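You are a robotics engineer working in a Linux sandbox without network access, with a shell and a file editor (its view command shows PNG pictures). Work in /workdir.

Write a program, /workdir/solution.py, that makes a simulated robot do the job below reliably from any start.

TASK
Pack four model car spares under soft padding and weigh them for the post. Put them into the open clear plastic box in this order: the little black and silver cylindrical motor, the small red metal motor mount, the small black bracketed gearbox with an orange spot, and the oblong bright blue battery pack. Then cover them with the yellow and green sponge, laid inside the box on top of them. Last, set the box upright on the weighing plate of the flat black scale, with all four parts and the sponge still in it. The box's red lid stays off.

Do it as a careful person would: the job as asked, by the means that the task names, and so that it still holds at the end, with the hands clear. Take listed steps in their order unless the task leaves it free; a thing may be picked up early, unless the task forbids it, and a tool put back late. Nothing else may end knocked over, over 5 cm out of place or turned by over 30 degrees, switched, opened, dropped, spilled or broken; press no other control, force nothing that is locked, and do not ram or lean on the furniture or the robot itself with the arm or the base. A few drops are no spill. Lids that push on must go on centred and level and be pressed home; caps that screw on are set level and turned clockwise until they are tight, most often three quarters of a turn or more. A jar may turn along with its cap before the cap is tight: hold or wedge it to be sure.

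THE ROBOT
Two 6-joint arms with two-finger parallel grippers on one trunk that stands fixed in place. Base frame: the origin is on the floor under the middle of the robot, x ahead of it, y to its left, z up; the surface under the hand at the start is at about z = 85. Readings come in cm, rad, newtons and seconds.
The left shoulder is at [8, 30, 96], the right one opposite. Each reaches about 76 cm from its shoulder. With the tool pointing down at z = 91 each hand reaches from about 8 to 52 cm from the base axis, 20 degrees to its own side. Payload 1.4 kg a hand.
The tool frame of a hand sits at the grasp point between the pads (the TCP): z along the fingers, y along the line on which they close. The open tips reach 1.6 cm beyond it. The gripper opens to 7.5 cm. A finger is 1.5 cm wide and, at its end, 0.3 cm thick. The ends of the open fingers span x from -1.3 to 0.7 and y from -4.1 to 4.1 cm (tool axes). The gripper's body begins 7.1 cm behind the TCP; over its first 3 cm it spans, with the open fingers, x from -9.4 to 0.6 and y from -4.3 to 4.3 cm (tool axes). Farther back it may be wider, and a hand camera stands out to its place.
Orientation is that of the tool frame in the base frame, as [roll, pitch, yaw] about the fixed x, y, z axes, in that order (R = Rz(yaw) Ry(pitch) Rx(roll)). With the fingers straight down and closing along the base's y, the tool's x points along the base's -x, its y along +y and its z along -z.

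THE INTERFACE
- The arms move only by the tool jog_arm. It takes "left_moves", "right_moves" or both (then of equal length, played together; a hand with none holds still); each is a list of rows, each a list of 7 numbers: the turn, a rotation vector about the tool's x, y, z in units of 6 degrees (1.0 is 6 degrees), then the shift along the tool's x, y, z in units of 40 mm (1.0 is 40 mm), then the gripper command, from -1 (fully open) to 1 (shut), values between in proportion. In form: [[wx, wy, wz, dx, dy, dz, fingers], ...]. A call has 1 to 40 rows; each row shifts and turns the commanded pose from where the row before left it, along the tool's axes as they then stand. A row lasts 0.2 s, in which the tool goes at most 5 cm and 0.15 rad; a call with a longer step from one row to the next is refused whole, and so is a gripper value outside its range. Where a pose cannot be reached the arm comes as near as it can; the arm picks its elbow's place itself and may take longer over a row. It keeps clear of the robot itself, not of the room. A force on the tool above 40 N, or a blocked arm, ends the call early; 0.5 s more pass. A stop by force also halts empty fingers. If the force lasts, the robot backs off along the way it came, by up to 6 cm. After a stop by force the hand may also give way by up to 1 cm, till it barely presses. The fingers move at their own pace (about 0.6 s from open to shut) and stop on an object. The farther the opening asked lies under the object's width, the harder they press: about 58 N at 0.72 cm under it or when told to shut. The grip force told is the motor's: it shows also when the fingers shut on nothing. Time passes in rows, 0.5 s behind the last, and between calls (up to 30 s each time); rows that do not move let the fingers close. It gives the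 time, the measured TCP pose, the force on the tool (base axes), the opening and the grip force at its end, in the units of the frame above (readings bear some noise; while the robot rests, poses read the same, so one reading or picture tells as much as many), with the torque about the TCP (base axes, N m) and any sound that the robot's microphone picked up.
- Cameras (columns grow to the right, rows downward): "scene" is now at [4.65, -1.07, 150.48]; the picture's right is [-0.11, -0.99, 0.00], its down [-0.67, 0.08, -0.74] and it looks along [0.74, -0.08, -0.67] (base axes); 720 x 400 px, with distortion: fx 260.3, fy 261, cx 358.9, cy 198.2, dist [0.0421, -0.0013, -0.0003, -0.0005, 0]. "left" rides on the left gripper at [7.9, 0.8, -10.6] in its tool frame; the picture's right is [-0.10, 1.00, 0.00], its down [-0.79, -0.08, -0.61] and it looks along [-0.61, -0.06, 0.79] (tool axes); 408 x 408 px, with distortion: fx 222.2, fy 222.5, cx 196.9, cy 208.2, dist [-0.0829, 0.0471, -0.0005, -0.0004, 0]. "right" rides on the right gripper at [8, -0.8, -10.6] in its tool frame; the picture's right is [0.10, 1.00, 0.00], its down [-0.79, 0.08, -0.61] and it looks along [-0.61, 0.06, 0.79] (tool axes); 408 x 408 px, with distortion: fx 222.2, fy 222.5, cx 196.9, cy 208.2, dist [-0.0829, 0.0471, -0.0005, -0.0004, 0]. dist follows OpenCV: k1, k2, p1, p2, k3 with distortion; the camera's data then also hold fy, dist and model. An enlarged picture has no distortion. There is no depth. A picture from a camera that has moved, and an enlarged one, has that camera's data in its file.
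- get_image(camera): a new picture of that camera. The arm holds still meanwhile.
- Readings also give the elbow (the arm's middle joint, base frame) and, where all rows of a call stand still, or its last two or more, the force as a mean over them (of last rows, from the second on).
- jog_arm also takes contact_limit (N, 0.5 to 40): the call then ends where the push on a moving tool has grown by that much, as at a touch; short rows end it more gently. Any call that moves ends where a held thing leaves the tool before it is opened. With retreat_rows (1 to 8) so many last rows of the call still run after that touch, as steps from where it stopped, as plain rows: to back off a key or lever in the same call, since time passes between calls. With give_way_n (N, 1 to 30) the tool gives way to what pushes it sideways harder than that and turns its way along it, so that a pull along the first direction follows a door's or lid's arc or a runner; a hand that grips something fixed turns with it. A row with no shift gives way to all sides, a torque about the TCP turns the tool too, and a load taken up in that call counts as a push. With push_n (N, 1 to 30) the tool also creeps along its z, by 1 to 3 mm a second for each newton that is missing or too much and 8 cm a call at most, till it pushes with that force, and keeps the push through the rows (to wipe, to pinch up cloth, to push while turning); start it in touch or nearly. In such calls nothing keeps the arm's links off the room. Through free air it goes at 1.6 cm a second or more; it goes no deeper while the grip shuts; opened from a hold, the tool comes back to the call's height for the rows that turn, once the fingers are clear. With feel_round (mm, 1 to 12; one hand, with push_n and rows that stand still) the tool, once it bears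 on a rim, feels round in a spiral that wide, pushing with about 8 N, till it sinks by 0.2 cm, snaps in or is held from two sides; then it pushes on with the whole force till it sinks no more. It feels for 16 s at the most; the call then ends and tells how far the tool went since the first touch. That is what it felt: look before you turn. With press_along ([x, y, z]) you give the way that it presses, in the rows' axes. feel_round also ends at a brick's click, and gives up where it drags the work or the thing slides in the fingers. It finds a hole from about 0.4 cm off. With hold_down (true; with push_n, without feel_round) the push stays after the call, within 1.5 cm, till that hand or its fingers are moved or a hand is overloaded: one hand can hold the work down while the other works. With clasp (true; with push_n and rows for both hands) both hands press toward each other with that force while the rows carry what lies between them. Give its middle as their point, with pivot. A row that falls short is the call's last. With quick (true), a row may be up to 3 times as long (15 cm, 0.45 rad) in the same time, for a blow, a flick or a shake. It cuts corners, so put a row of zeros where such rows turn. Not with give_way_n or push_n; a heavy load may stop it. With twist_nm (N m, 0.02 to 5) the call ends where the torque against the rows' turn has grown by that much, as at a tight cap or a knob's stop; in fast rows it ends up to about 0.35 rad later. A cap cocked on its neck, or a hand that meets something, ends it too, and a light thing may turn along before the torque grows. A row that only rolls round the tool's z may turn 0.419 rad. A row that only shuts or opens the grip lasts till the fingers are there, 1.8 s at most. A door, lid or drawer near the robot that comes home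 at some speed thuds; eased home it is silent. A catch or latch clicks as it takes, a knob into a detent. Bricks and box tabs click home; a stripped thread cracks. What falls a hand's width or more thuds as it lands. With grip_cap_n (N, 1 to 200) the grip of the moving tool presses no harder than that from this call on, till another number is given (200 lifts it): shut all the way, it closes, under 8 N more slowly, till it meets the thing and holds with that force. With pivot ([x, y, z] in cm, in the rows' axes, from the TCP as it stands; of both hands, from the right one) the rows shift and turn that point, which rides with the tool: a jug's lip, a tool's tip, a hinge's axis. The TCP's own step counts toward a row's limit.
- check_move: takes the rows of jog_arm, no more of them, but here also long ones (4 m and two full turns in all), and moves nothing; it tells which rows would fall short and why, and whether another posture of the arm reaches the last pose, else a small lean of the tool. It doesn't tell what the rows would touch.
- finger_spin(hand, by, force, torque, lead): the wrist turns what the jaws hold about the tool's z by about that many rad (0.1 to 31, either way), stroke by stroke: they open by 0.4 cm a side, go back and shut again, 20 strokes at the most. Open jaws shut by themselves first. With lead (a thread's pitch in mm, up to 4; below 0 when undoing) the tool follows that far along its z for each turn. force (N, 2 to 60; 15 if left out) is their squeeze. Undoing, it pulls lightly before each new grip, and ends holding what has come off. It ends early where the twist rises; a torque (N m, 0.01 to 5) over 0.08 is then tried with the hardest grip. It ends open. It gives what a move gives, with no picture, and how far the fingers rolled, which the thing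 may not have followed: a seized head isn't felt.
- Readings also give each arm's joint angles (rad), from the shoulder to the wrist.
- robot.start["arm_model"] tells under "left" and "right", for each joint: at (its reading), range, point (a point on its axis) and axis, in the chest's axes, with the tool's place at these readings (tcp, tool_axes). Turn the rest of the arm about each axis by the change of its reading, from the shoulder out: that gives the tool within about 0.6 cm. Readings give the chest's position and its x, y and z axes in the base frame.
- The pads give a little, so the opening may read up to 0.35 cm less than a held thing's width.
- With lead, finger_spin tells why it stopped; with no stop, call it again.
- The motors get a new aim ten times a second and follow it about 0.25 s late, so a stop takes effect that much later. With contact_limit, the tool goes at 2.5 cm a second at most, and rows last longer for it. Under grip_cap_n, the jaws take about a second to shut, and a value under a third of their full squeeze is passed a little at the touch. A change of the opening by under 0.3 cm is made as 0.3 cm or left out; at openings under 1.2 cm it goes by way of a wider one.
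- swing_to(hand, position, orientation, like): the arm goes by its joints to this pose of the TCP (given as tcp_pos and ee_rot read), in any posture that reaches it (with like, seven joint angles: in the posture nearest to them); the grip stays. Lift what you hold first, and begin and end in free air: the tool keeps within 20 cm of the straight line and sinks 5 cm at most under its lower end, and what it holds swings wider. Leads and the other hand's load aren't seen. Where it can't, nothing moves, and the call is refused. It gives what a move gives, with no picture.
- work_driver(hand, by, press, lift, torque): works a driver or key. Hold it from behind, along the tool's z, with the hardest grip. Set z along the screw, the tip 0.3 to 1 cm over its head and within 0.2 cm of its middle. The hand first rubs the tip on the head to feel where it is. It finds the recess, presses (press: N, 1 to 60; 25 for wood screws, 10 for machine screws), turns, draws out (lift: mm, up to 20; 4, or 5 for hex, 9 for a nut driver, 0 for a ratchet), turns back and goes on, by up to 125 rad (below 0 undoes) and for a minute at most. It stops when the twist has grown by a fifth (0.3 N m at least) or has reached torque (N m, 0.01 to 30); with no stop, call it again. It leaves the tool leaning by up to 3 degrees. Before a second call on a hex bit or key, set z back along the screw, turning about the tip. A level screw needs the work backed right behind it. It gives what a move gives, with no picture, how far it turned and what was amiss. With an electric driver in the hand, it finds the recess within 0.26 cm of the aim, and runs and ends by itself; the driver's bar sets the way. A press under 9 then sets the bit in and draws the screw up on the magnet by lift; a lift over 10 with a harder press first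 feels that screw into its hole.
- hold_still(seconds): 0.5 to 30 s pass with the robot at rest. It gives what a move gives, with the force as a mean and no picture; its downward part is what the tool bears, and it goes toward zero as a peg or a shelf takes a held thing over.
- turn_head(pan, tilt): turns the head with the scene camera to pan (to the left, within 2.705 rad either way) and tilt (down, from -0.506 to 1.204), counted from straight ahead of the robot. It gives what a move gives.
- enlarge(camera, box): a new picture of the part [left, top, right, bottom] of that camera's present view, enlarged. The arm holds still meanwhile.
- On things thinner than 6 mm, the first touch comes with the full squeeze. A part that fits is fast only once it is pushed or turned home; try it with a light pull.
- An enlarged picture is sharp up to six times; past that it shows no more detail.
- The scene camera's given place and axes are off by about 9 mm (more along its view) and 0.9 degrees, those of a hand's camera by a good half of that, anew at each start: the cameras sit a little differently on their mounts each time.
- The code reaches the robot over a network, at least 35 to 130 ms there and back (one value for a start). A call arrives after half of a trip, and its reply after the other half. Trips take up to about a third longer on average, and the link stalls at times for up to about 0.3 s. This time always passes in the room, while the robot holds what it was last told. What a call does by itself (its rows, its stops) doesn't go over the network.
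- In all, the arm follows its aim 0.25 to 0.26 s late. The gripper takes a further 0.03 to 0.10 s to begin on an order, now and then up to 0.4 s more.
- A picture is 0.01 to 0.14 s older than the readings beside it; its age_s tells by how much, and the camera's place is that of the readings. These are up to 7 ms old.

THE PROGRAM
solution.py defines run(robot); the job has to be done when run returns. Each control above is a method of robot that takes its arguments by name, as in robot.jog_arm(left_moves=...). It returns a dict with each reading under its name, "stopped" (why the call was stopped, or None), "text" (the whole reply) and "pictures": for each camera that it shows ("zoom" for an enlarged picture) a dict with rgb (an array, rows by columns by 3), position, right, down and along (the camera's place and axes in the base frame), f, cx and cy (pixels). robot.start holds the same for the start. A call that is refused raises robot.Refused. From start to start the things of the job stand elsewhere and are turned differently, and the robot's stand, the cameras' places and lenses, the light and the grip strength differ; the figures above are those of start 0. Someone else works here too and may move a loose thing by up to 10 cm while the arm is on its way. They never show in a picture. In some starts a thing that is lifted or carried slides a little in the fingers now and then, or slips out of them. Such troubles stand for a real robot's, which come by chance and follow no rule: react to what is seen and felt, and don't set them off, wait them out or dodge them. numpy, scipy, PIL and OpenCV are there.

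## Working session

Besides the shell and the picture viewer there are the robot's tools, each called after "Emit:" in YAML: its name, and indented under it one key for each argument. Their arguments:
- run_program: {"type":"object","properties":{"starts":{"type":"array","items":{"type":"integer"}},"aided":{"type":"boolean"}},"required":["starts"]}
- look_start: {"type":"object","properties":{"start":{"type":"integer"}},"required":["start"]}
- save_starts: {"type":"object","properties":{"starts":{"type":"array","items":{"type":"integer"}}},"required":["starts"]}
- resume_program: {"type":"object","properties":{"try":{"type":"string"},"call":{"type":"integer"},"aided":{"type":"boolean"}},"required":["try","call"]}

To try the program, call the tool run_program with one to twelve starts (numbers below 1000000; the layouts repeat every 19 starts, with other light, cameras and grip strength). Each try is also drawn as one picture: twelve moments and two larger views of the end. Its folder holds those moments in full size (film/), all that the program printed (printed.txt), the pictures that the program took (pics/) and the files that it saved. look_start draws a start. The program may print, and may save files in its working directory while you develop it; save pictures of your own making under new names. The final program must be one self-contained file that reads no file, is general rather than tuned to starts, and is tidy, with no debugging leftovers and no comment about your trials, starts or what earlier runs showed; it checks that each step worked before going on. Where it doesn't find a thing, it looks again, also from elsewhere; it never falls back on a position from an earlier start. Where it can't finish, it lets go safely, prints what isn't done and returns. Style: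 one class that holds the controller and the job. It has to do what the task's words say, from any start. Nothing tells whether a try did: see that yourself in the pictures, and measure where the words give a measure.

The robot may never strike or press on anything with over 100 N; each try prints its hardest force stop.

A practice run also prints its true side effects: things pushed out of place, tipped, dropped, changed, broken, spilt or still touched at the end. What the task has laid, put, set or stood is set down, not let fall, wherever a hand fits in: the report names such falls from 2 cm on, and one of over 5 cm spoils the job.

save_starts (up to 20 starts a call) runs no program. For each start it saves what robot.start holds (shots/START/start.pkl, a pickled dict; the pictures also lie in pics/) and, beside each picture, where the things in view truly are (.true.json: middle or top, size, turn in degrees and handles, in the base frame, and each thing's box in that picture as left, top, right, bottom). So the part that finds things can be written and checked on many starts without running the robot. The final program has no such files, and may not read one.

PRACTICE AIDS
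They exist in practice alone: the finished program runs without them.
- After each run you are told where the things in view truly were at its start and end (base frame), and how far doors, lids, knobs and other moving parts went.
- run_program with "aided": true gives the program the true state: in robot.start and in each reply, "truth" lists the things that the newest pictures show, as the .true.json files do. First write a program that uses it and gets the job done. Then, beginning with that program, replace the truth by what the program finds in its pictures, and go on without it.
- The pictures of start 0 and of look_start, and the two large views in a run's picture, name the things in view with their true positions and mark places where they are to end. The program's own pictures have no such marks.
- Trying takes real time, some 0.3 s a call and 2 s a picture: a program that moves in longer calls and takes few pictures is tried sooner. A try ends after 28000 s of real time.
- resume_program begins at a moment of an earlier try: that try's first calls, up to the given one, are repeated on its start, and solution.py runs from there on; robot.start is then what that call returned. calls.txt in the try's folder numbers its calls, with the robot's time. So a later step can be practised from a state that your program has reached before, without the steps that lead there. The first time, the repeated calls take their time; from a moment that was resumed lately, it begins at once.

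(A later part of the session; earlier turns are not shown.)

```bash
cd /workdir/dev; ls; wc -l p*.py; cat p1_head.py
```

```text
__pycache__
base_exp.py
build.sh
clean.py
e1.py
e2.py
e3.py
ed.py
kin.py
lg.sh
lib.py
p1_head.py
p2_find.py
p3_plan.py
p4_job.py
p9_dev.py
reg.py
show_truth.py
showpics.py
t1.py
t10.py
t11.py
t12.py
t13.py
t2.py
t3.py
t4.py
t5.py
t6.py
t7.py
t8.py
t9.py
viz.py
  297 p1_head.py
  207 p2_find.py
  245 p3_plan.py
  418 p4_job.py
   83 p9_dev.py
 1250 total
"""Pack four model car spares under a sponge in a clear box and set the box on the scale.

The head camera maps the table and finds the things on it. The arms' readings are some degrees off,
so each hand finds its true pose by matching the table's grain in its own camera against that map.
Lengths are in cm and angles in rad. A tool pose is [x, y, z, heading, tilt, lean]: the heading
points away from the hand's camera, the tilt turns the fingers from straight down toward the heading,
and the lean turns them along the line on which they close.
"""
from itertools import product
from types import SimpleNamespace as Record

import cv2
import numpy as np
from scipy.ndimage import map_coordinates
from scipy.optimize import least_squares
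from scipy.spatial.transform import Rotation

TABLE = 85.0
SIDES = {"left": 1, "right": -1}
UP = np.array([0, 0, 1.0])
rad = np.radians


# ---------------------------------------------------------------------------------------- shapes

def outline(half_x, half_y, corner):
    """Points round a rectangle with rounded corners."""
    turn = np.concatenate([np.linspace(k, k + 1, 5) for k in range(4)]) * np.pi / 2
    signs = np.repeat([[1, 1], [-1, 1], [-1, -1], [1, -1]], 5, axis=0)
    return signs * [half_x - corner, half_y - corner] + corner * np.c_[np.cos(turn), np.sin(turn)]


def prism(half_x, half_y, height, corner=0.1, at=(0, 0)):
    ring = outline(half_x, half_y, corner) + at
    return np.vstack([np.insert(ring, 2, z, axis=1) for z in (0, height)])


def roller(radius, start, end, height):
    """A cylinder that lies along y with its axis at this height."""
    ring = outline(radius, radius, radius) + [0, height]
    return np.vstack([np.insert(ring, 1, y, axis=1) for y in (start, end)])


# Each thing is a union of convex pieces that stand on z = 0. Its grips are the directions in which
# the fingers may close on it, as (degrees from its x axis, width, cost).
SHAPES = {
    "motor": Record(
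        size=(1.6, 2.1, 1.5), grips=[(0, 1.6, 0.0), (90, 2.1, 1.5)],
        pieces=[roller(0.71, -1.05, 0.85, 0.75), prism(0.8, 0.1, 1.5, at=(0, 0.95)),
                roller(0.1, 1.0, 1.9, 0.75)]),
    "mount": Record(
        size=(1.4, 1.9, 1.0), grips=[(0, 1.4, 0.0), (90, 1.9, 0.5)],
        pieces=[prism(0.7, 0.68, 0.8, at=(0, -0.27)), prism(0.23, 0.48, 1.0, at=(0.47, 0.47))]),
    "gearbox": Record(
        size=(2.3, 2.4, 1.2), grips=[(0, 2.3, 0.0), (90, 2.4, 0.3)],
        pieces=[prism(0.72, 0.72, 1.1, 0.72, at=(-0.3, 0.2)), prism(0.45, 0.45, 1.1, 0.45, at=(0.7, 0.05)),
                prism(0.27, 1.2, 0.8, at=(-0.85, 0))]),
    "battery": Record(
        size=(3.8, 2.3, 1.0), grips=[(90, 2.3, 0.0), (0, 3.8, 0.5)], pieces=[prism(1.9, 1.13, 0.95, 0.2)]),
    "sponge": Record(size=(9.0, 6.0, 3.2), grips=[(90, 6.0, 0.0)], pieces=[prism(4.5, 3.0, 3.2, 0.6)]),
    "scale": Record(size=(22.0, 17.0, 1.8), pieces=[prism(11.0, 8.5, 1.8, 2.0)]),
    "box": Record(size=(16.2, 9.0, 6.1), pieces=[np.vstack([
        np.insert(outline(7.15, 3.65, 2.0), 2, 0, axis=1), np.insert(outline(8.1, 4.5, 2.6), 2, 6.1, axis=1)])]),
}
PARTS = ("motor", "mount", "gearbox", "battery")
RIM_WIDTH, RIM_CORNER, WALL_THICKNESS, WALL_SLOPE, BOX_FLOOR = 0.5, 2.6, 0.7, 0.08, 0.4
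SPONGE_TOP = 5.0  # over the foot of the packed box
PLATE_OFFSET, DISPLAY_OFFSET = -1.8, 8.6  # along the scale's x axis

# A finger, at these z of the tool: its thickness and the x of its back edge.
FINGER_Z = (-6.5, -5.0, -4.0, -3.0, -2.0, -1.0, 0.0, 1.0, 1.3, 1.6)
FINGER_THICKNESS = (2.3, 2.3, 1.95, 1.52, 1.11, 0.72, 0.53, 0.355, 0.29, 0.2)
FINGER_BACK = (-9.4, -8.5, -5.7, -4.2, -3.34, -2.74, -2.09, -1.34, -0.98, -0.4)
FINGER_FRONT, FULL_OPENING = 0.5, 7.5


def turn(vector):
    return Rotation.from_rotvec(vector).as_matrix()


def to_world(thing, points):
    """Points in a thing's own frame (origin in the middle of its foot) in the base frame."""
    return np.asarray(points, float) @ turn([0, 0, thing.yaw]).T + thing.at


def to_local(thing, points):
    return (points - thing.at) @ turn([0, 0, thing.yaw])


def placed(box, inner):
    """A pose given in the box's frame, in the base frame."""
    return Record(at=to_world(box, inner.at), yaw=box.yaw + inner.yaw)


def wrap(angle, period=2 * np.pi):
    return (angle + period / 2) % period - period / 2


def finger_edges(opening, z):
    """Four edges of each finger at these z: outer front, inner back, inner front and outer back."""
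    thick, back = np.interp(z, FINGER_Z, FINGER_THICKNESS), np.interp(z, FINGER_Z, FINGER_BACK)
    front, inner = np.full(len(z), FINGER_FRONT), np.full(len(z), opening / 2)
    edges = [(front, inner + thick), (back, inner), (front, inner), (back, inner + thick)]
    return np.array([[np.c_[x, side * y, z] for x, y in edges] for side in (-1, 1)])


# --------------------------------------------------------------------------------------- cameras

def make_view(picture):
    axes = Rotation.from_matrix(np.c_[picture["right"], picture["down"], picture["along"]]).as_matrix()
    logs = np.log(cv2.GaussianBlur(picture["rgb"].astype(np.float32), (0, 0), 0.5) + 10)
    return Record(logs=logs, seen=np.ones(logs.shape[:2], np.float32), eye=np.array(picture["position"], float),
                  axes=axes, focal=np.array([picture["f"], picture.get("fy", picture["f"])]),
                  centre=np.array([picture["cx"], picture["cy"]]), dist=picture.get("dist", np.zeros(5)))


def changed(record, **fields):
    return Record(**{**vars(record), **fields})


def nudged(view, nudge, pivot):
    """The view with its camera turned about the pivot by nudge[:3] and shifted by nudge[3:]."""
    spin = turn(nudge[:3])
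    return changed(view, eye=pivot + nudge[3:] + spin @ (view.eye - pivot), axes=spin @ view.axes)


def project(view, points):
    local = (points - view.eye) @ view.axes
    x, y = np.moveaxis(local[..., :2] / np.maximum(local[..., 2:], 1e-3), -1, 0)
    k1, k2, p1, p2 = view.dist[:4]
    r2 = np.minimum(x * x + y * y, 4)
    gain = 1 + k1 * r2 + k2 * r2 * r2
    return np.stack([x * gain + 2 * p1 * x * y + p2 * (r2 + 2 * x * x),
                     y * gain + 2 * p2 * x * y + p1 * (r2 + 2 * y * y)], -1) * view.focal + view.centre


def cast(eye, directions, z):
    """Where rays from the eye meet the level z."""
    return eye + directions * (z - eye[..., 2:]) / np.minimum(directions[..., 2:], -1e-3)


def level_grid(low, high, z, per_cm):
    x, y = np.meshgrid(*(np.arange(a, b, 1 / per_cm) for a, b in zip(low, high)))
    return np.dstack([x, y, np.full(x.shape, z)])


def sample(view, image, points):
    pixels = np.clip(project(view, points), -99, 9999).astype(np.float32)
    return cv2.remap(image, pixels[..., 0], pixels[..., 1], cv2.INTER_LINEAR)


def stitch(views, low, high, per_cm, level=TABLE):
    """One view straight down on a level, from views that share their eye."""
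    grid = level_grid(low, high, level, per_cm)
    seen = [sample(view, cv2.erode(view.seen, None, borderValue=0), grid) > 0.99 for view in views]
    count = np.sum(seen, 0, dtype=np.float32)
    logs = sum(sample(view, view.logs, grid) * mask[..., None] for view, mask in zip(views, seen))
    eye = views[0].eye
    return Record(logs=logs / np.maximum(count, 1)[..., None], seen=np.minimum(count, 1), eye=eye,
                  axes=np.diag([1.0, 1.0, -1.0]), focal=np.full(2, per_cm * (eye[2] - level)),
                  centre=(eye[:2] - low) * per_cm, dist=np.zeros(5), grid=grid, per_cm=per_cm)


def blur(image, sigma, mask=None):
    if mask is None:
        return cv2.GaussianBlur(image.astype(np.float32), (0, 0), sigma)
    return blur(image * mask, sigma) / (blur(mask, sigma) + 1e-4)


def disc(radius):
    return cv2.getStructuringElement(cv2.MORPH_ELLIPSE, (2 * round(radius) + 1,) * 2)


def grown(mask, radius):
    """The mask widened by so many pixels, or narrowed if that is below zero."""
    return (cv2.dilate if radius > 0 else cv2.erode)(mask.astype(np.uint8), disc(abs(radius))) > 0


def hues(logs):
    """Redness and yellowness of each pixel; both are near zero for grey."""
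    return logs[..., 0] - logs[..., 1:].mean(-1), logs[..., 1] - logs[..., 2]


def bare_table(view):
    red, yellow = hues(view.logs)
    return (red > 0.25) & (red < 1.25) & (np.abs(yellow - 0.04) < 0.3 * red) & (view.seen > 0)


# ----------------------------------------------------------------------- finding the hand's pose

GRAIN_PER_CM = 8


def grain(view, grid):
    """The table's fine pattern in colour and in gloss, seen from above, and where it shows."""
    red, grey = (np.maximum(np.exp(logs) - 9, 1) for logs in (view.logs[..., 0], view.logs[..., 1:].mean(-1)))
    layers = sample(view, np.dstack([np.log(np.maximum(red ** 2.2 - grey ** 2.2, 1)) / 2.2, np.log(grey),
                                     bare_table(view)]).astype(np.float32), grid)
    mask = grown(layers[..., 2] > 0.99, -2).astype(np.float32)
    bands = [(blur(layers[..., k], 1.1, mask) - blur(layers[..., k], wide, mask)) * mask
             for k, wide in enumerate((3.5, 6))]
    return np.dstack([band / np.sqrt(blur(band * band, 5, mask) + 1e-6) for band in bands]), mask


def match_grain(chart, view, half, reach):
    """Middles of table patches as the view places them, and where the chart has the same patches."""
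    origin = chart.grid[0, 0, :2]
    span = min(2.2 * (view.eye[2] - TABLE), 30)
    low, high = (np.clip((view.eye[:2] + s * span - origin) * GRAIN_PER_CM, 0, chart.grid.shape[1::-1]).astype(int)
                 for s in (-1, 1))
    grid = chart.grid[low[1]:high[1], low[0]:high[0]]
    if min(grid.shape[:2]) < 8:
        return np.zeros((2, 0, 3))
    pattern, mask = grain(view, grid)
    half, reach = int(half * GRAIN_PER_CM), int(reach * GRAIN_PER_CM)
    padded = np.pad(chart.pattern, [(half + reach,) * 2] * 2 + [(0, 0)])[low[1]:, low[0]:]
    size, pairs = 2 * (half + reach) + 1, []
    for i in range(half, mask.shape[0] - half, 12):
        for j in range(half, mask.shape[1] - half, 12):
            patch = np.s_[i - half:i + half + 1, j - half:j + half + 1]
            if mask[patch].mean() < 0.6:
                continue
            score = cv2.matchTemplate(padded[i:i + size, j:j + size], pattern[patch], cv2.TM_CCORR)
            row, col = np.unravel_index(score.argmax(), score.shape)
            if 0 < row < 2 * reach and 0 < col < 2 * reach and score.max() > 0.4 * mask[patch].sum():
                peaks = (score[row, col - 1:col + 2], score[row - 1:row + 2, col])
                fine = [0.5 * (a - c) / (a - 2 * b + c - 1e-9) for a, b, c in peaks]
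                middle = grid[patch][mask[patch] > 0].mean(0)
                pairs.append((middle, middle + np.r_[np.add([col, row], fine) - reach, 0] / GRAIN_PER_CM))
    return np.array(pairs).reshape(-1, 2, 3).transpose(1, 0, 2)


def misses(view, rays, targets):
    """How far rays (in the camera's axes) land on the table from their targets."""
    return (cast(view.eye, rays @ view.axes.T, TABLE) - targets)[:, :2]


def register(chart, view, pivot, doubt, least):
    """The nudge about the pivot that makes a hand's view agree with the chart in at least so many patches, or None.

    The doubt says how large each of the nudge's six numbers may well be."""
    nudge = np.zeros(6)
    for half, reach, tolerance in ((2.5, 1.5 + 45 * doubt[0], 0.7), (2.0, 1.5, 0.35), (1.5, 0.6, 0.2)):
        now = nudged(view, nudge, pivot)
        sources, targets = match_grain(chart, now, half, reach)
        if len(sources) < 0.6 * least:
            return None
        rays = (sources - now.eye) @ now.axes
        good = cv2.estimateAffine2D(sources[:, :2].copy(), targets[:, :2].copy(),
                                    ransacReprojThreshold=tolerance)[1].ravel() > 0
        for _ in range(3):
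            nudge = least_squares(
                lambda x: np.r_[misses(nudged(view, x, pivot), rays, targets)[good].ravel() * 1.5 / tolerance, x / doubt],
                nudge, loss="soft_l1").x
            good = np.linalg.norm(misses(nudged(view, nudge, pivot), rays, targets), axis=1) < tolerance
    if good.sum() < max(least, 0.5 * len(good)):
        return None
    return Record(nudge=nudge, rays=rays[good], targets=targets[good])


def head_nudge(head, sightings):
    """The nudges of the head's camera and of each sighting that make the views and readings agree best."""
    def errors(x):
        fixed = nudged(head, x[:6], head.eye)
        rows = [x[:3] / 0.01, x[3:6] / 0.6]
        for sighting, nudge in zip(sightings, x[6:].reshape(-1, 6)):
            targets = cast(fixed.eye, (sighting.targets - head.eye) @ head.axes @ fixed.axes.T, TABLE)
            view = nudged(sighting.view, nudge, sighting.tcp)
            rows += [misses(view, sighting.rays, targets).ravel() / 0.15, nudge[:3] / 0.08, nudge[3:] / 0.35]
        return np.concatenate(rows)
    return least_squares(errors, np.concatenate([np.zeros(6)] + [s.nudge for s in sightings])).x.reshape(-1, 6)


def camera_shift(views):
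    """How far a hand camera sits from its given place, from the edges of the open fingers.

    The views are in the tool's frame."""
    lines = finger_edges(FULL_OPENING, np.arange(1.4, -4.1, -0.15))[:, :2]
    lines = [lines[0, 0], lines[1, 0], lines[0, 1, :26], lines[1, 1, :26]]
    lines += [np.linspace([FINGER_FRONT, y, 1.6], [FINGER_FRONT, y + 0.15, 1.6], 7) for y in (-3.98, 3.83)]
    points = np.vstack([(line[1:] + line[:-1]) / 2 for line in lines])
    along = np.vstack([np.diff(project(views[0], line), axis=0) for line in lines])
    along /= np.linalg.norm(along, axis=1, keepdims=True)
    slopes = [(view, np.gradient(blur(view.logs[..., k], 0.6))) for view in views for k in (0, 1)]
    best = np.zeros(3)
    for span, steps in ((1.6, 21), (0.2, 9), (0.05, 5)):
        shifts = best + np.stack(np.meshgrid(*[np.linspace(-span, span, steps)] * 3), -1).reshape(-1, 3)
        score = 0
        for view, (down, right) in slopes:
            where = np.moveaxis(project(view, points - shifts[:, None])[..., ::-1], -1, 0)
            across = (map_coordinates(right, where, order=1) * along[:, 1]
                      - map_coordinates(down, where, order=1) * along[:, 0])
            score = score + np.sqrt(np.abs(across)).sum(1)
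        best = shifts[score.argmax()]
    return best
```

```bash
cd /workdir/dev; cat p2_find.py
```

```text
# ---------------------------------------------------------------------------- finding the things

def paint(view, pieces):
    """The pixels of the view that these convex pieces cover."""
    mask = np.zeros(view.seen.shape, np.uint8)
    for piece in pieces:
        corners = np.clip(project(view, piece), -2000, 2000) * 16
        cv2.fillConvexPoly(mask, cv2.convexHull(corners.astype(np.int32)), 1, shift=4)
    return mask > 0


def silhouette(view, name, thing):
    return paint(view, [to_world(thing, piece) for piece in SHAPES[name].pieces])


def read_colours(view, table=None):
    """Adds masks of the colours that the things have to a view from above.

    The table is the convex outline of its top; without it, it is taken from the view."""
    red, yellow = hues(view.logs)
    bare = grown(bare_table(view), -1)
    if table is None:
        _, labels, stats, _ = cv2.connectedComponentsWithStats(grown(bare, -0.4 * view.per_cm).astype(np.uint8))
        top = grown(labels == 1 + stats[1:, cv2.CC_STAT_AREA].argmax(), 0.4 * view.per_cm)
        table = np.insert(cv2.convexHull(view.grid[top][:, :2].astype(np.float32))[:, 0], 2, TABLE, axis=1)
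    small = [cv2.resize(a.astype(np.float32), None, fx=0.25, fy=0.25, interpolation=cv2.INTER_AREA)
             for a in (red * bare, view.logs[..., 0] * bare, bare)]
    weight = blur(small[2], 0.6 * view.per_cm) + 0.02
    usual_red, usual_light = (
        cv2.resize((blur(a, 0.6 * view.per_cm) + 0.02 * a.sum() / (small[2].sum() + 1)) / weight, red.shape[::-1])
        for a in small[:2])
    known = paint(view, [table]) & (view.seen > 0)
    blue = known & (yellow < -0.35) & (red < 0)
    sponge = known & ((yellow > 0.2) & (red < 0) | (yellow > 0.5) & (red < 0.8 * yellow))
    grey = known & (red < 0.55 * usual_red) & ~blue & ~sponge
    vivid = known & (red > usual_red + 0.45) & (yellow < 0.3)
    return changed(view, table=table, known=known, blue=blue, sponge=sponge, green=sponge & (red < 0), grey=grey,
                   vivid=vivid, light=view.logs[..., 1] - usual_light)


def best_stencil(view, evidence, stencil, near, span, yaws):
    """The place and turn, within span of near, at which a stencil drawn at near fits the evidence best."""
    span, best = int(span * view.per_cm), Record(at=near, yaw=0.0, score=-1.0)
    padded = np.pad(evidence.astype(np.float32), span)
    for yaw in yaws:
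        weights = stencil(Record(at=near, yaw=yaw)).astype(np.float32)
        left, top, width, height = cv2.boundingRect((weights != 0).astype(np.uint8))
        if width:
            score = cv2.matchTemplate(padded[top:top + height + 2 * span, left:left + width + 2 * span],
                                      weights[top:top + height, left:left + width], cv2.TM_CCORR)
            _, value, _, place = cv2.minMaxLoc(score)
            if value > best.score:
                shift = np.subtract(place, span) / view.per_cm
                best = Record(at=near + np.r_[shift, 0], yaw=wrap(yaw), score=value)
    return best


def contrast_stencil(inside, outside):
    return (inside / max(inside.sum(), 1) - outside / max(outside.sum(), 1)) / 2


def fit_stencil(view, evidence, visible, stencil, near, span, yaws, least_share):
    """Searches coarsely, then finely. A score of 1 is a perfect fit of as much as is visible."""
    best = best_stencil(view, evidence * visible, stencil, near, span, yaws)
    finer = (yaws[1] - yaws[0]) * np.linspace(-1, 1, 9) if len(yaws) > 1 else 0
    best = best_stencil(view, evidence * visible, stencil, best.at, 0.7, np.atleast_1d(best.yaw + finer))
    return changed(best, score=best.score / max((np.abs(stencil(best)) * visible).sum(), least_share))


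def fit_solid(view, name, mask, visible, near, span, yaws):
    """Fits a thing's silhouette to a mask."""
    def stencil(pose):
        inside = silhouette(view, name, pose)
        return contrast_stencil(inside, grown(inside, (0.4 if name in PARTS else 1.0) * view.per_cm) & ~inside)
    return fit_stencil(view, 2.0 * mask - 1, visible, stencil, near, span, yaws, 0.6)


def within_rim(view, box, inset):
    """The pixels that lie within the box's rim by at least this much."""
    length, width, height = SHAPES["box"].size
    ring = outline(length / 2 - inset, width / 2 - inset, RIM_CORNER - inset)
    return paint(view, [to_world(box, np.insert(ring, 2, height - 0.1, axis=1))])


def fit_box(views, near, span, yaws):
    """Fits the box by its rim, which is a milky ring."""
    view = stitch(views, near[:2] - span - 11, near[:2] + span + 11, 8 if span > 3 else 14,
                  near[2] + SHAPES["box"].size[2] - 0.1)
    fine, wide = (blur(view.logs[..., 1:].min(-1), sigma * view.per_cm, view.seen) for sigma in (0.08, 0.5))

    def stencil(pose):
        rings = [within_rim(view, pose, inset) for inset in (-0.55, -0.15, 0.05, RIM_WIDTH, 0.65, 0.95)]
        return contrast_stencil(rings[2] & ~rings[3], rings[0] & ~rings[1] | rings[4] & ~rings[5])
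    return fit_stencil(view, np.clip((fine - wide) / 0.04, -1, 1), view.seen, stencil, near, span, yaws, 0.25)


def blobs(view, mask, least, most):
    """The mask's connected pieces with an area (cm2) in this range, largest first."""
    closed = grown(grown(mask, 0.2 * view.per_cm), -0.2 * view.per_cm)
    _, labels, stats, _ = cv2.connectedComponentsWithStats(closed.astype(np.uint8))
    areas = stats[:, cv2.CC_STAT_AREA] / view.per_cm ** 2
    return [labels == k for k in np.argsort(-areas) if k and least < areas[k] < most]


def foot(view, mask, height):
    """The place on the table of a thing of this height that shows as this mask."""
    middle = cast(view.eye, view.grid[mask].mean(0) - view.eye, TABLE + height / 2)
    return np.r_[middle[:2], TABLE]


def within_reach(point):
    return np.hypot(point[0] - 8, abs(point[1]) - 30) < 78


def covered(view, things, margin=0.3):
    """The pixels that these things cover."""
    pieces = [to_world(thing, piece) for name, thing in things.items() for piece in SHAPES[name].pieces]
    return grown(paint(view, pieces), margin * view.per_cm)


def find_scale(view, visible, old):
    """The scale, with its x axis toward the display, or None."""
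    def display(fit):
        window = paint(view, [to_world(fit, np.insert(outline(0.9, 2.6, 0.1) + [DISPLAY_OFFSET, 0], 2, 1.8, axis=1))])
        return (contrast_stencil(window, grown(window, 0.8 * view.per_cm) & ~window) * view.light).sum()
    if old:
        fit = fit_solid(view, "scale", view.grey, visible, old.at, 1.5, old.yaw + rad([-3, 0, 3]))
        if fit.score > 0.75:
            return fit
    places = [foot(view, blob, 1.8) for blob in blobs(view, grown(view.grey & visible, -1.2 * view.per_cm), 30, 600)]
    fits = [fit_solid(view, "scale", view.grey, visible, at, 8, rad(np.arange(0, 180, 6))) for at in places]
    fits = [changed(fit, yaw=fit.yaw + flip) for fit in fits for flip in (0, np.pi) if fit.score > 0.6]
    return max((fit for fit in fits if within_reach(fit.at)), key=lambda fit: fit.score + display(fit), default=None)


def find_sponge(view, visible):
    places = [foot(view, blob, 3.2) for blob in blobs(view, view.sponge & visible, 25, 125)
              if (blob & view.green).sum() > 0.05 * blob.sum()]
    fits = [fit_solid(view, "sponge", view.sponge, visible, at, 4, rad(np.arange(0, 180, 6)))
            for at in places if within_reach(at)]
    return max((fit for fit in fits if fit.score > 0.6), key=lambda fit: fit.score, default=None)


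def spot_parts(view, visible):
    """Rough places of small things that lie alone on the table, each with the parts that it may be."""
    spots = []
    for names, mask, least, most in ((["battery"], view.blue, 0.8, 18), (["mount"], view.vivid, 0.8, 7),
                                     (["motor", "gearbox"], view.grey, 1.5, 13)):
        for blob in blobs(view, mask & visible, least, most):
            hull = paint(view, [view.grid[blob]])
            depth = cv2.distanceTransform(blob.astype(np.uint8), cv2.DIST_L2, 3).max() / view.per_cm
            around = grown(hull, 1.4 * view.per_cm) & ~grown(hull, 0.7 * view.per_cm) & visible
            alone = (around & bare_table(view)).sum() > 0.4 * around.sum()
            if alone and (len(names) == 1 or depth > 0.45) and within_reach(foot(view, hull, 1.1)):
                spots.append(Record(at=foot(view, hull, 1.1), names=names))
                visible = visible & ~grown(hull, 0.7 * view.per_cm if "battery" in names else 2)
    return spots


def fit_small(views, table, things, name, near, yaws):
    """Fits a part or the sponge in a close view. Its shine is the share of it that is not dark."""
    reach = SHAPES[name].size[0] + 4
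    view = read_colours(stitch(views, near[:2] - reach, near[:2] + reach, 20 if name in PARTS else 10), table)
    mask = {"mount": view.vivid, "sponge": view.sponge, "battery": view.grey | view.blue}.get(name, view.grey | view.vivid)
    others = {key: things[key] for key in ("box", "scale", "sponge") if key in things and key != name}
    visible = view.known & (~covered(view, others, 0.15) | mask & ~view.grey)
    fit = fit_solid(view, name, mask, visible, near, 1.8, yaws)
    body = silhouette(view, name, fit) & view.grey & visible
    return changed(fit, shine=(view.light[body] > -0.15).sum() / max(body.sum(), 1))


def find_packed(views, box, name, packed):
    """A part on the box's floor besides the packed ones, or None. Such parts are given in the box's frame."""
    view = stitch(views, box.at[:2] - 11, box.at[:2] + 11, 16)
    floor = paint(view, [to_world(box, prism(6.6, 3.0, 1.8, 1.8)[20:]),
                         to_world(box, prism(6.4, 2.8, BOX_FLOOR, 1.8)[20:])]) & (view.seen > 0)
    colours, contrast = np.dstack([view.logs[..., 1], *hues(view.logs)]), np.zeros_like(view.logs)
    direct, through_wall = floor & within_rim(view, box, 0.7), floor & ~within_rim(view, box, -0.15)
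    for zone, gain in ((direct, 1.0), (through_wall, 1.8)):
        if zone.any():
            contrast[zone] = gain * (colours[zone] - np.median(colours[zone], axis=0))
    dark, red, blue = contrast[..., 0] < -0.2, contrast[..., 1] > 0.25, contrast[..., 2] < -0.2
    mask = {"mount": red, "battery": paint(view, [view.grid[blob] for blob in blobs(view, blue, 0.3, 15)]) | blue}.get(name, dark)
    visible = (direct | through_wall) & ~covered(view, {key: placed(box, part) for key, part in packed.items()}, 0.2)
    fit = fit_solid(view, name, mask, visible, box.at + BOX_FLOOR * UP, 7, rad(np.arange(0, 360, 15)))
    return Record(at=to_local(box, fit.at), yaw=fit.yaw - box.yaw, score=fit.score) if fit.score > 0.3 else None


def find_cover(views, box):
    """The sponge that lies in the box, in the box's frame, or None."""
    view = stitch(views, box.at[:2] - 12, box.at[:2] + 12, 10, box.at[2] + SPONGE_TOP)
    red, yellow = hues(view.logs)
    mask = (red < 0.04) & (yellow > 0.1) | (yellow > 0.4) & (red < 0.8 * yellow)
    near = box.at + (SPONGE_TOP - SHAPES["sponge"].size[2]) * UP
    visible = within_rim(view, box, 0.7) | ~covered(view, {"box": box})
    fit = fit_solid(view, "sponge", mask, visible, near, 5, box.yaw + rad(np.arange(-88, 90, 8)))
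    return Record(at=to_local(box, fit.at), yaw=wrap(fit.yaw - box.yaw, np.pi), score=fit.score) if fit.score > 0.4 else None


def clutter_map(view, visible):
    """How far each place on the table is from the things that have no part in the job."""
    other = grown(visible & ~bare_table(view), -0.3 * view.per_cm)
    other = np.any([np.zeros_like(other)] + blobs(view, other, 14, np.inf), 0)
    gaps = cv2.distanceTransform((~other).astype(np.uint8), cv2.DIST_L2, 5) / view.per_cm - 0.3
    return Record(gaps=gaps, origin=view.grid[0, 0, :2], per_cm=view.per_cm)
```

```bash
cd /workdir/dev; cat p3_plan.py
```

```text
# --------------------------------------------------------------------------------------- the arms

SHOULDER = np.array([6.0, 30.0, 96.0])  # on the left arm's upright axis
SHOULDER_OUT, UPPER_ARM, FOREARM, WRIST_LINK, ELBOW_KINK = 2.0, 26.4, 25.22, 7.4, 0.24
WRIST_TO_TCP, FINGERTIP = np.array([4.4, 0, 16.63]), np.array([0.05, 0, 1.4])
PITCH_LIMIT, ROLL_LIMIT, LEAST_BEND, MOST_BEND = 1.536, 2.06, 0.3, 2.8
BODY = np.array([[x, y, z] for x in (-9.4, -4.5, 0.6) for y in (-4.8, 0, 4.8) for z in (-7.1, -10.0)]
                + [[8.6 + 1.9 * np.cos(a), y, -11.4 + 1.9 * np.sin(a)] for a in rad([-30, 10, 50, 90]) for y in (-2, 2)])


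def tool_axes(poses):
    return Rotation.from_euler("ZYX", poses[..., 3:] * [1, -1, 1]).as_matrix() * [-1, 1, -1]


def tool_pose(position, axes):
    return np.r_[position, Rotation.from_matrix(axes * [-1, 1, -1]).as_euler("ZYX") * [1, -1, 1]]


def tool_points(poses, points):
    """Points of the tool's frame in the base frame, for each pose."""
    return points @ np.swapaxes(tool_axes(poses), -1, -2) + poses[..., None, :3]


def wrist(hand, position, axes):
    """The wrist's place from the shoulder, its pitch from straight down, and its three joints' axes."""
    place, fingers = position - axes @ WRIST_TO_TCP - hand.shoulder, axes[..., 2]
    out = place * [1, 1, 0] / np.linalg.norm(place[..., :2], axis=-1, keepdims=True)
    pitch = np.arctan2((fingers * out).sum(-1), -fingers[..., 2])
    swing = out * np.cos(pitch)[..., None] + UP * np.sin(pitch)[..., None]
    return place, pitch, np.stack([np.cross(UP, out), swing, fingers], -1)


def skew(hand, position, axes):
    """The turn from the tool's axes as read to its true axes."""
    return turn(wrist(hand, position, axes)[2] @ hand.twist)


def as_read(hand, poses):
    """The position and axes that the arm reads when its tool truly has these poses."""
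    position, true_axes = poses[..., :3] - hand.shift, tool_axes(poses)
    axes = true_axes
    for _ in range(3):
        axes = np.swapaxes(skew(hand, position, axes), -1, -2) @ true_axes
    return position, axes


def joint_room(hand, poses):
    """How far the joints stay from their limits at these poses; below zero they are out of reach."""
    position, axes = as_read(hand, poses)
    place, pitch, joints = wrist(hand, position, axes)
    out = np.linalg.norm(place[..., :2], axis=-1) - SHOULDER_OUT - WRIST_LINK * np.sin(pitch)
    up = place[..., 2] + WRIST_LINK * np.cos(pitch)
    bend = np.arccos(np.clip((out ** 2 + up ** 2 - UPPER_ARM ** 2 - FOREARM ** 2) / (2 * UPPER_ARM * FOREARM), -1, 1))
    lift = np.arctan2(out, up) - np.arctan2(FOREARM * np.sin(bend), UPPER_ARM + FOREARM * np.cos(bend))
    roll = np.arccos(np.clip(-(axes[..., 0] * joints[..., 1]).sum(-1), -1, 1))
    return np.min([(bend - LEAST_BEND) / 3, MOST_BEND - bend, ROLL_LIMIT - roll,
                   PITCH_LIMIT - np.abs(np.pi - pitch - lift - bend - ELBOW_KINK)], axis=0)


def bearing(hand, point):
    return np.arctan2(point[..., 1] - hand.shoulder[1], point[..., 0] - hand.shoulder[0])


def route(hand, start, goal, fractions):
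    """Poses on the way from start to goal, swinging round the arm's upright axis."""
    a, b = (np.r_[bearing(hand, p), np.linalg.norm((p[:3] - hand.shoulder)[:2]), p[2],
                  wrap(p[3] - bearing(hand, p)), p[4:]] for p in (start, goal))
    swing, out, z, heading, tilt, lean = (a + np.outer(fractions, b - a)).T
    return np.c_[hand.shoulder[:2] + out[:, None] * np.c_[np.cos(swing), np.sin(swing)], z, heading + swing, tilt, lean]


def backed(poses, rise):
    """The poses drawn back by this height, between straight up and along the fingers."""
    fingers = tool_axes(poses)[..., 2]
    back = UP - 0.6 * fingers * [1, 1, 0]
    return np.concatenate([poses[..., :3] + rise * back, poses[..., 3:]], -1)


def carried(poses, old, new):
    """Tool poses that keep their place on a thing as it goes from its old pose to a new one."""
    return np.concatenate([to_world(new, to_local(old, poses[..., :3])), poses[..., 3:] + [new.yaw - old.yaw, 0, 0]], -1)


# -------------------------------------------------------------------------------------- planning

SLOTS = {"motor": (-3.1, 1.3), "mount": (-3.1, -1.3), "gearbox": (-0.4, 0.0), "battery": (2.8, 0.0)}
PICK_RISE = {"sponge": 7.8, "box": 4.0, **dict.fromkeys(PARTS, 7.8)}
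PLACE_RISE = {"sponge": 5.5, "box": 1.8, **dict.fromkeys(PARTS, 7.4)}
SPONGE_BITE, SPONGE_LEVEL, WALL_BITE = 1.1, 2.7, 2.4
CLUTTER_HEIGHT, WORST_COST = 10.0, 14.0


def combinations(*choices):
    return (values.ravel() for values in np.meshgrid(*choices, indexing="ij"))


def beside(local, length, width, corner):
    """The signed distance of points from a rounded rectangle about the origin."""
    excess = np.abs(local[..., :2]) - [length / 2 - corner, width / 2 - corner]
    return np.linalg.norm(np.maximum(excess, 0), axis=-1) + np.minimum(excess.max(-1), 0) - corner


def distance(name, thing, points):
    """How far points are from a thing; the box counts as its walls."""
    if name == "clutter":
        cells = np.moveaxis((points[..., 1::-1] - thing.origin[::-1]) * thing.per_cm, -1, 0)
        aside, above = map_coordinates(thing.gaps, cells, order=0, mode="nearest"), points[..., 2] - TABLE - CLUTTER_HEIGHT
    else:
        local, (length, width, height) = to_local(thing, points), SHAPES[name].size
        aside, above = beside(local, length, width, RIM_CORNER if name == "box" else 0.3), local[..., 2] - height
        if name == "box":
            aside = np.abs(aside + WALL_THICKNESS / 2 - WALL_SLOPE * np.minimum(above, 0)) - WALL_THICKNESS / 2
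    return np.hypot(np.maximum(aside, 0), np.maximum(above, 0)) + np.minimum(np.maximum(aside, above), 0)


def crowding(poses, opening, load, things):
    """A cost for how near the hand and its load come to the table and the things at these poses."""
    fingers = finger_edges(opening, np.linspace(1.6, -6.5, 16)).reshape(-1, 3)
    points = tool_points(poses, np.vstack([BODY, fingers, load]))
    cost = np.maximum(1 - (points[:, :len(BODY), 2].min(1) - TABLE) / 1.2, 0) ** 2 * 3
    for name, thing in things.items():
        if name == "clutter" or np.linalg.norm(thing.at - poses[:, :3], axis=1).min() < 30:
            wanted, weight = {"box": (0.7, 1), "scale": (0.8, 1), "clutter": (1.2, 1)}.get(name, (0.5, 0.3))
            cost += weight * np.maximum(1 - distance(name, thing, points).min(1) / wanted, 0) ** 2
    return 4 * cost


def cheapest(hand, poses, costs, opening, load, things, rise):
    """The best of these poses to go down to, counting reach and room, or None."""
    room = np.minimum(joint_room(hand, poses), joint_room(hand, backed(poses, rise)))
    costs = np.where(room > 0.02, costs + 10 * np.maximum(0.1 - room, 0), np.inf)
    order, best = np.argsort(costs), Record(cost=WORST_COST, pose=None)
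    for first in range(0, len(order), 200):
        batch = order[first:first + 200]
        batch = batch[costs[batch] < best.cost]
        if not len(batch):
            break
        totals = costs[batch] + np.max([crowding(backed(poses[batch], part * rise), opening, load, things)
                                        for part in (0, 0.6)], axis=0)
        if totals.min() < best.cost:
            best = Record(cost=totals.min(), pose=poses[batch[totals.argmin()]])
    return None if best.pose is None else best


def poses_at(spots, angles, anchor, lowest):
    """Poses with these angles that put a tool point over the spots, and the lowest of some others level with them."""
    axes = tool_axes(np.c_[spots, angles])
    return np.c_[spots[:, :2] - (axes @ anchor)[:, :2], spots[:, 2] - (axes[:, 2] @ lowest.T).min(1), angles]


def fingertips(opening):
    return finger_edges(opening, np.array([1.0, 1.6])).reshape(-1, 3)


def grasps(name, thing, tilt):
    """Ways to take hold of a thing at this tilt, as sets of poses with their costs, width and opening."""
    origin = Record(at=np.zeros(3), yaw=0.0)
    if name == "box":
        length, width, height = SHAPES[name].size
        walls = [(side, length / 2, 0) for side in (0, 180)] + list(product((90, 270), [width / 2], (0, -2.5, 2.5, -5, 5)))
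        for (side, out, along), flip in product(walls, (-90, 90)):
            spot = np.array([[out - WALL_THICKNESS / 2 - WALL_SLOPE, along, height - WALL_BITE]])
            axes = turn([0, WALL_SLOPE, 0]) @ tool_axes(np.array([0, 0, 0, rad(flip), tilt, 0]))
            anchor = FINGERTIP - [0.3, 0, 1.0]
            pose = poses_at(spot, tool_pose(UP, axes)[None, 3:], anchor, fingertips(0))
            yield Record(poses=carried(pose, origin, changed(thing, yaw=thing.yaw + rad(side))),
                         costs=np.array([0.15 * along ** 2]), width=WALL_THICKNESS, opening=2.4)
        return
    sponge = name == "sponge"
    for (direction, width, cost), along in product(SHAPES[name].grips, (0, -1.5, 1.5) if sponge else (0,)):
        flip, askew, lean = combinations((0, 180), (0,) if sponge else (0, -12, 12, -24, 24), (0, -6, 6))
        opening = min(width + 2.2, FULL_OPENING)
        spots = np.tile([along, 0, SHAPES[name].size[2] - SPONGE_BITE if sponge else 0.15], (len(flip), 1))
        angles = np.c_[rad(direction + 90 + flip + askew), np.full(len(flip), tilt), rad(lean)]
        yield Record(poses=carried(poses_at(spots, angles, FINGERTIP, fingertips(opening)), origin, thing),
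                     costs=cost + 0.5 * abs(along) + (askew / 15) ** 2 + np.abs(lean) / 3, width=width, opening=opening)


def load_of(name, thing, pose, width):
    """What the hand holds after it has gripped the thing at this pose."""
    length, breadth, height = SHAPES[name].size
    corners = to_world(thing, SHAPES[name].pieces[0][::2] if name == "box" else prism(length / 2, breadth / 2, height)[2::5])
    corners = (corners - pose[:3]) @ tool_axes(pose)
    if name != "box":
        corners[:, 1] -= corners[:, 1].mean()
    return Record(name=name, corners=corners, width=width, yaw=thing.yaw - pose[3], slant=pose[4:])


def release_opening(load):
    return 2.0 if load.name == "box" else load.width + (0.2 if load.name == "sponge" else 0.5)


def set_down(hand, load, things, packed):
    """The best pose for setting the load down where it belongs, or None. Packed parts are in the box's frame."""
    name, base = load.name, things["scale" if load.name == "box" else "box"]
    others = {key: thing for key, thing in things.items() if key != name}
    if name == "box":
        u, v, yaw, tilt, lean = combinations(*[np.arange(-1.5, 1.6, 0.5)] * 2, np.arange(0, 360, 10), (0,), (0,))
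        spots = np.c_[u + PLATE_OFFSET, v, np.full(len(u), SHAPES["scale"].size[2])]
        costs = u ** 2 + v ** 2 + np.abs(wrap(base.yaw + rad(yaw) - things["box"].yaw)) + 0.5 * np.abs(np.sin(2 * rad(yaw)))
        del others["scale"]
    elif name == "sponge":
        ends = np.array([to_world(part, piece)[:, 0] for key, part in packed.items()
                         for piece in [prism(SHAPES[key].size[0] / 2, SHAPES[key].size[1] / 2, 0)]])
        u, yaw, tilt, lean = combinations((0, -0.5, 0.5), (0, 180), (0, -5, 5, -10, 10), (0, -5, 5))
        spots = np.c_[u + np.clip((ends.min() + ends.max()) / 2, -2, 2), 0 * u, np.full(len(u), SPONGE_LEVEL)]
        costs = 2 * np.abs(u) + (tilt / 7) ** 2 + (lean / 5) ** 2
    else:
        u, v, yaw, tilt, lean = combinations(*[np.arange(-1.2, 1.3, 0.4)] * 2, np.arange(0, 360, 10),
                                             (0, -7, 7, -14, 14), (0, -6, 6, -12, 12))
        spots = np.c_[u + SLOTS[name][0], v + SLOTS[name][1], np.full(len(u), BOX_FLOOR + 0.15)]
        costs = u ** 2 + v ** 2 + (tilt / 15) ** 2 + (lean / 15) ** 2
        yaw = yaw + np.degrees(load.yaw)
        others.update({key: placed(base, part) for key, part in packed.items()})
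    angles = np.c_[base.yaw + rad(yaw) - load.yaw, load.slant + rad(np.c_[tilt, lean])]
    ahead = np.abs(wrap(angles[:, 0] - bearing(hand, base.at))) < ROLL_LIMIT
    opening = release_opening(load)
    poses = poses_at(to_world(base, spots[ahead]), angles[ahead], load.corners.mean(0),
                     np.vstack([load.corners, fingertips(opening)]))
    return cheapest(hand, poses, costs[ahead], opening, load.corners, others, PLACE_RISE[name])


def plan_transfer(hands, name, things, packed):
    """The best hand and grasp for taking a thing to its place, or None."""
    others = {key: thing for key, thing in things.items() if key != name}
    if "sponge" in packed:
        others["sponge"] = placed(things["box"], packed["sponge"])
    options = []
    for hand, tilt in product(hands, rad(np.arange(-30, 61, 5))):
        for grasp in grasps(name, things[name], tilt):
            pick = cheapest(hand, grasp.poses, grasp.costs + 3 * (tilt - rad(25)) ** 2, grasp.opening, np.zeros((0, 3)),
                            others, PICK_RISE[name])
            if pick:
                options.append(changed(pick, hand=hand, width=grasp.width, opening=grasp.opening))
    best, tried = None, 0
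    for option in sorted(options, key=lambda option: option.cost):
        if best and (option.cost > best.cost or name in PARTS and tried > 5):
            break
        place = set_down(option.hand, load_of(name, things[name], option.pose, option.width), things, packed)
        tried += 1
        if place and (best is None or option.cost + place.cost < best.cost):
            best = changed(option, cost=option.cost + place.cost, place=place)
    return best
```

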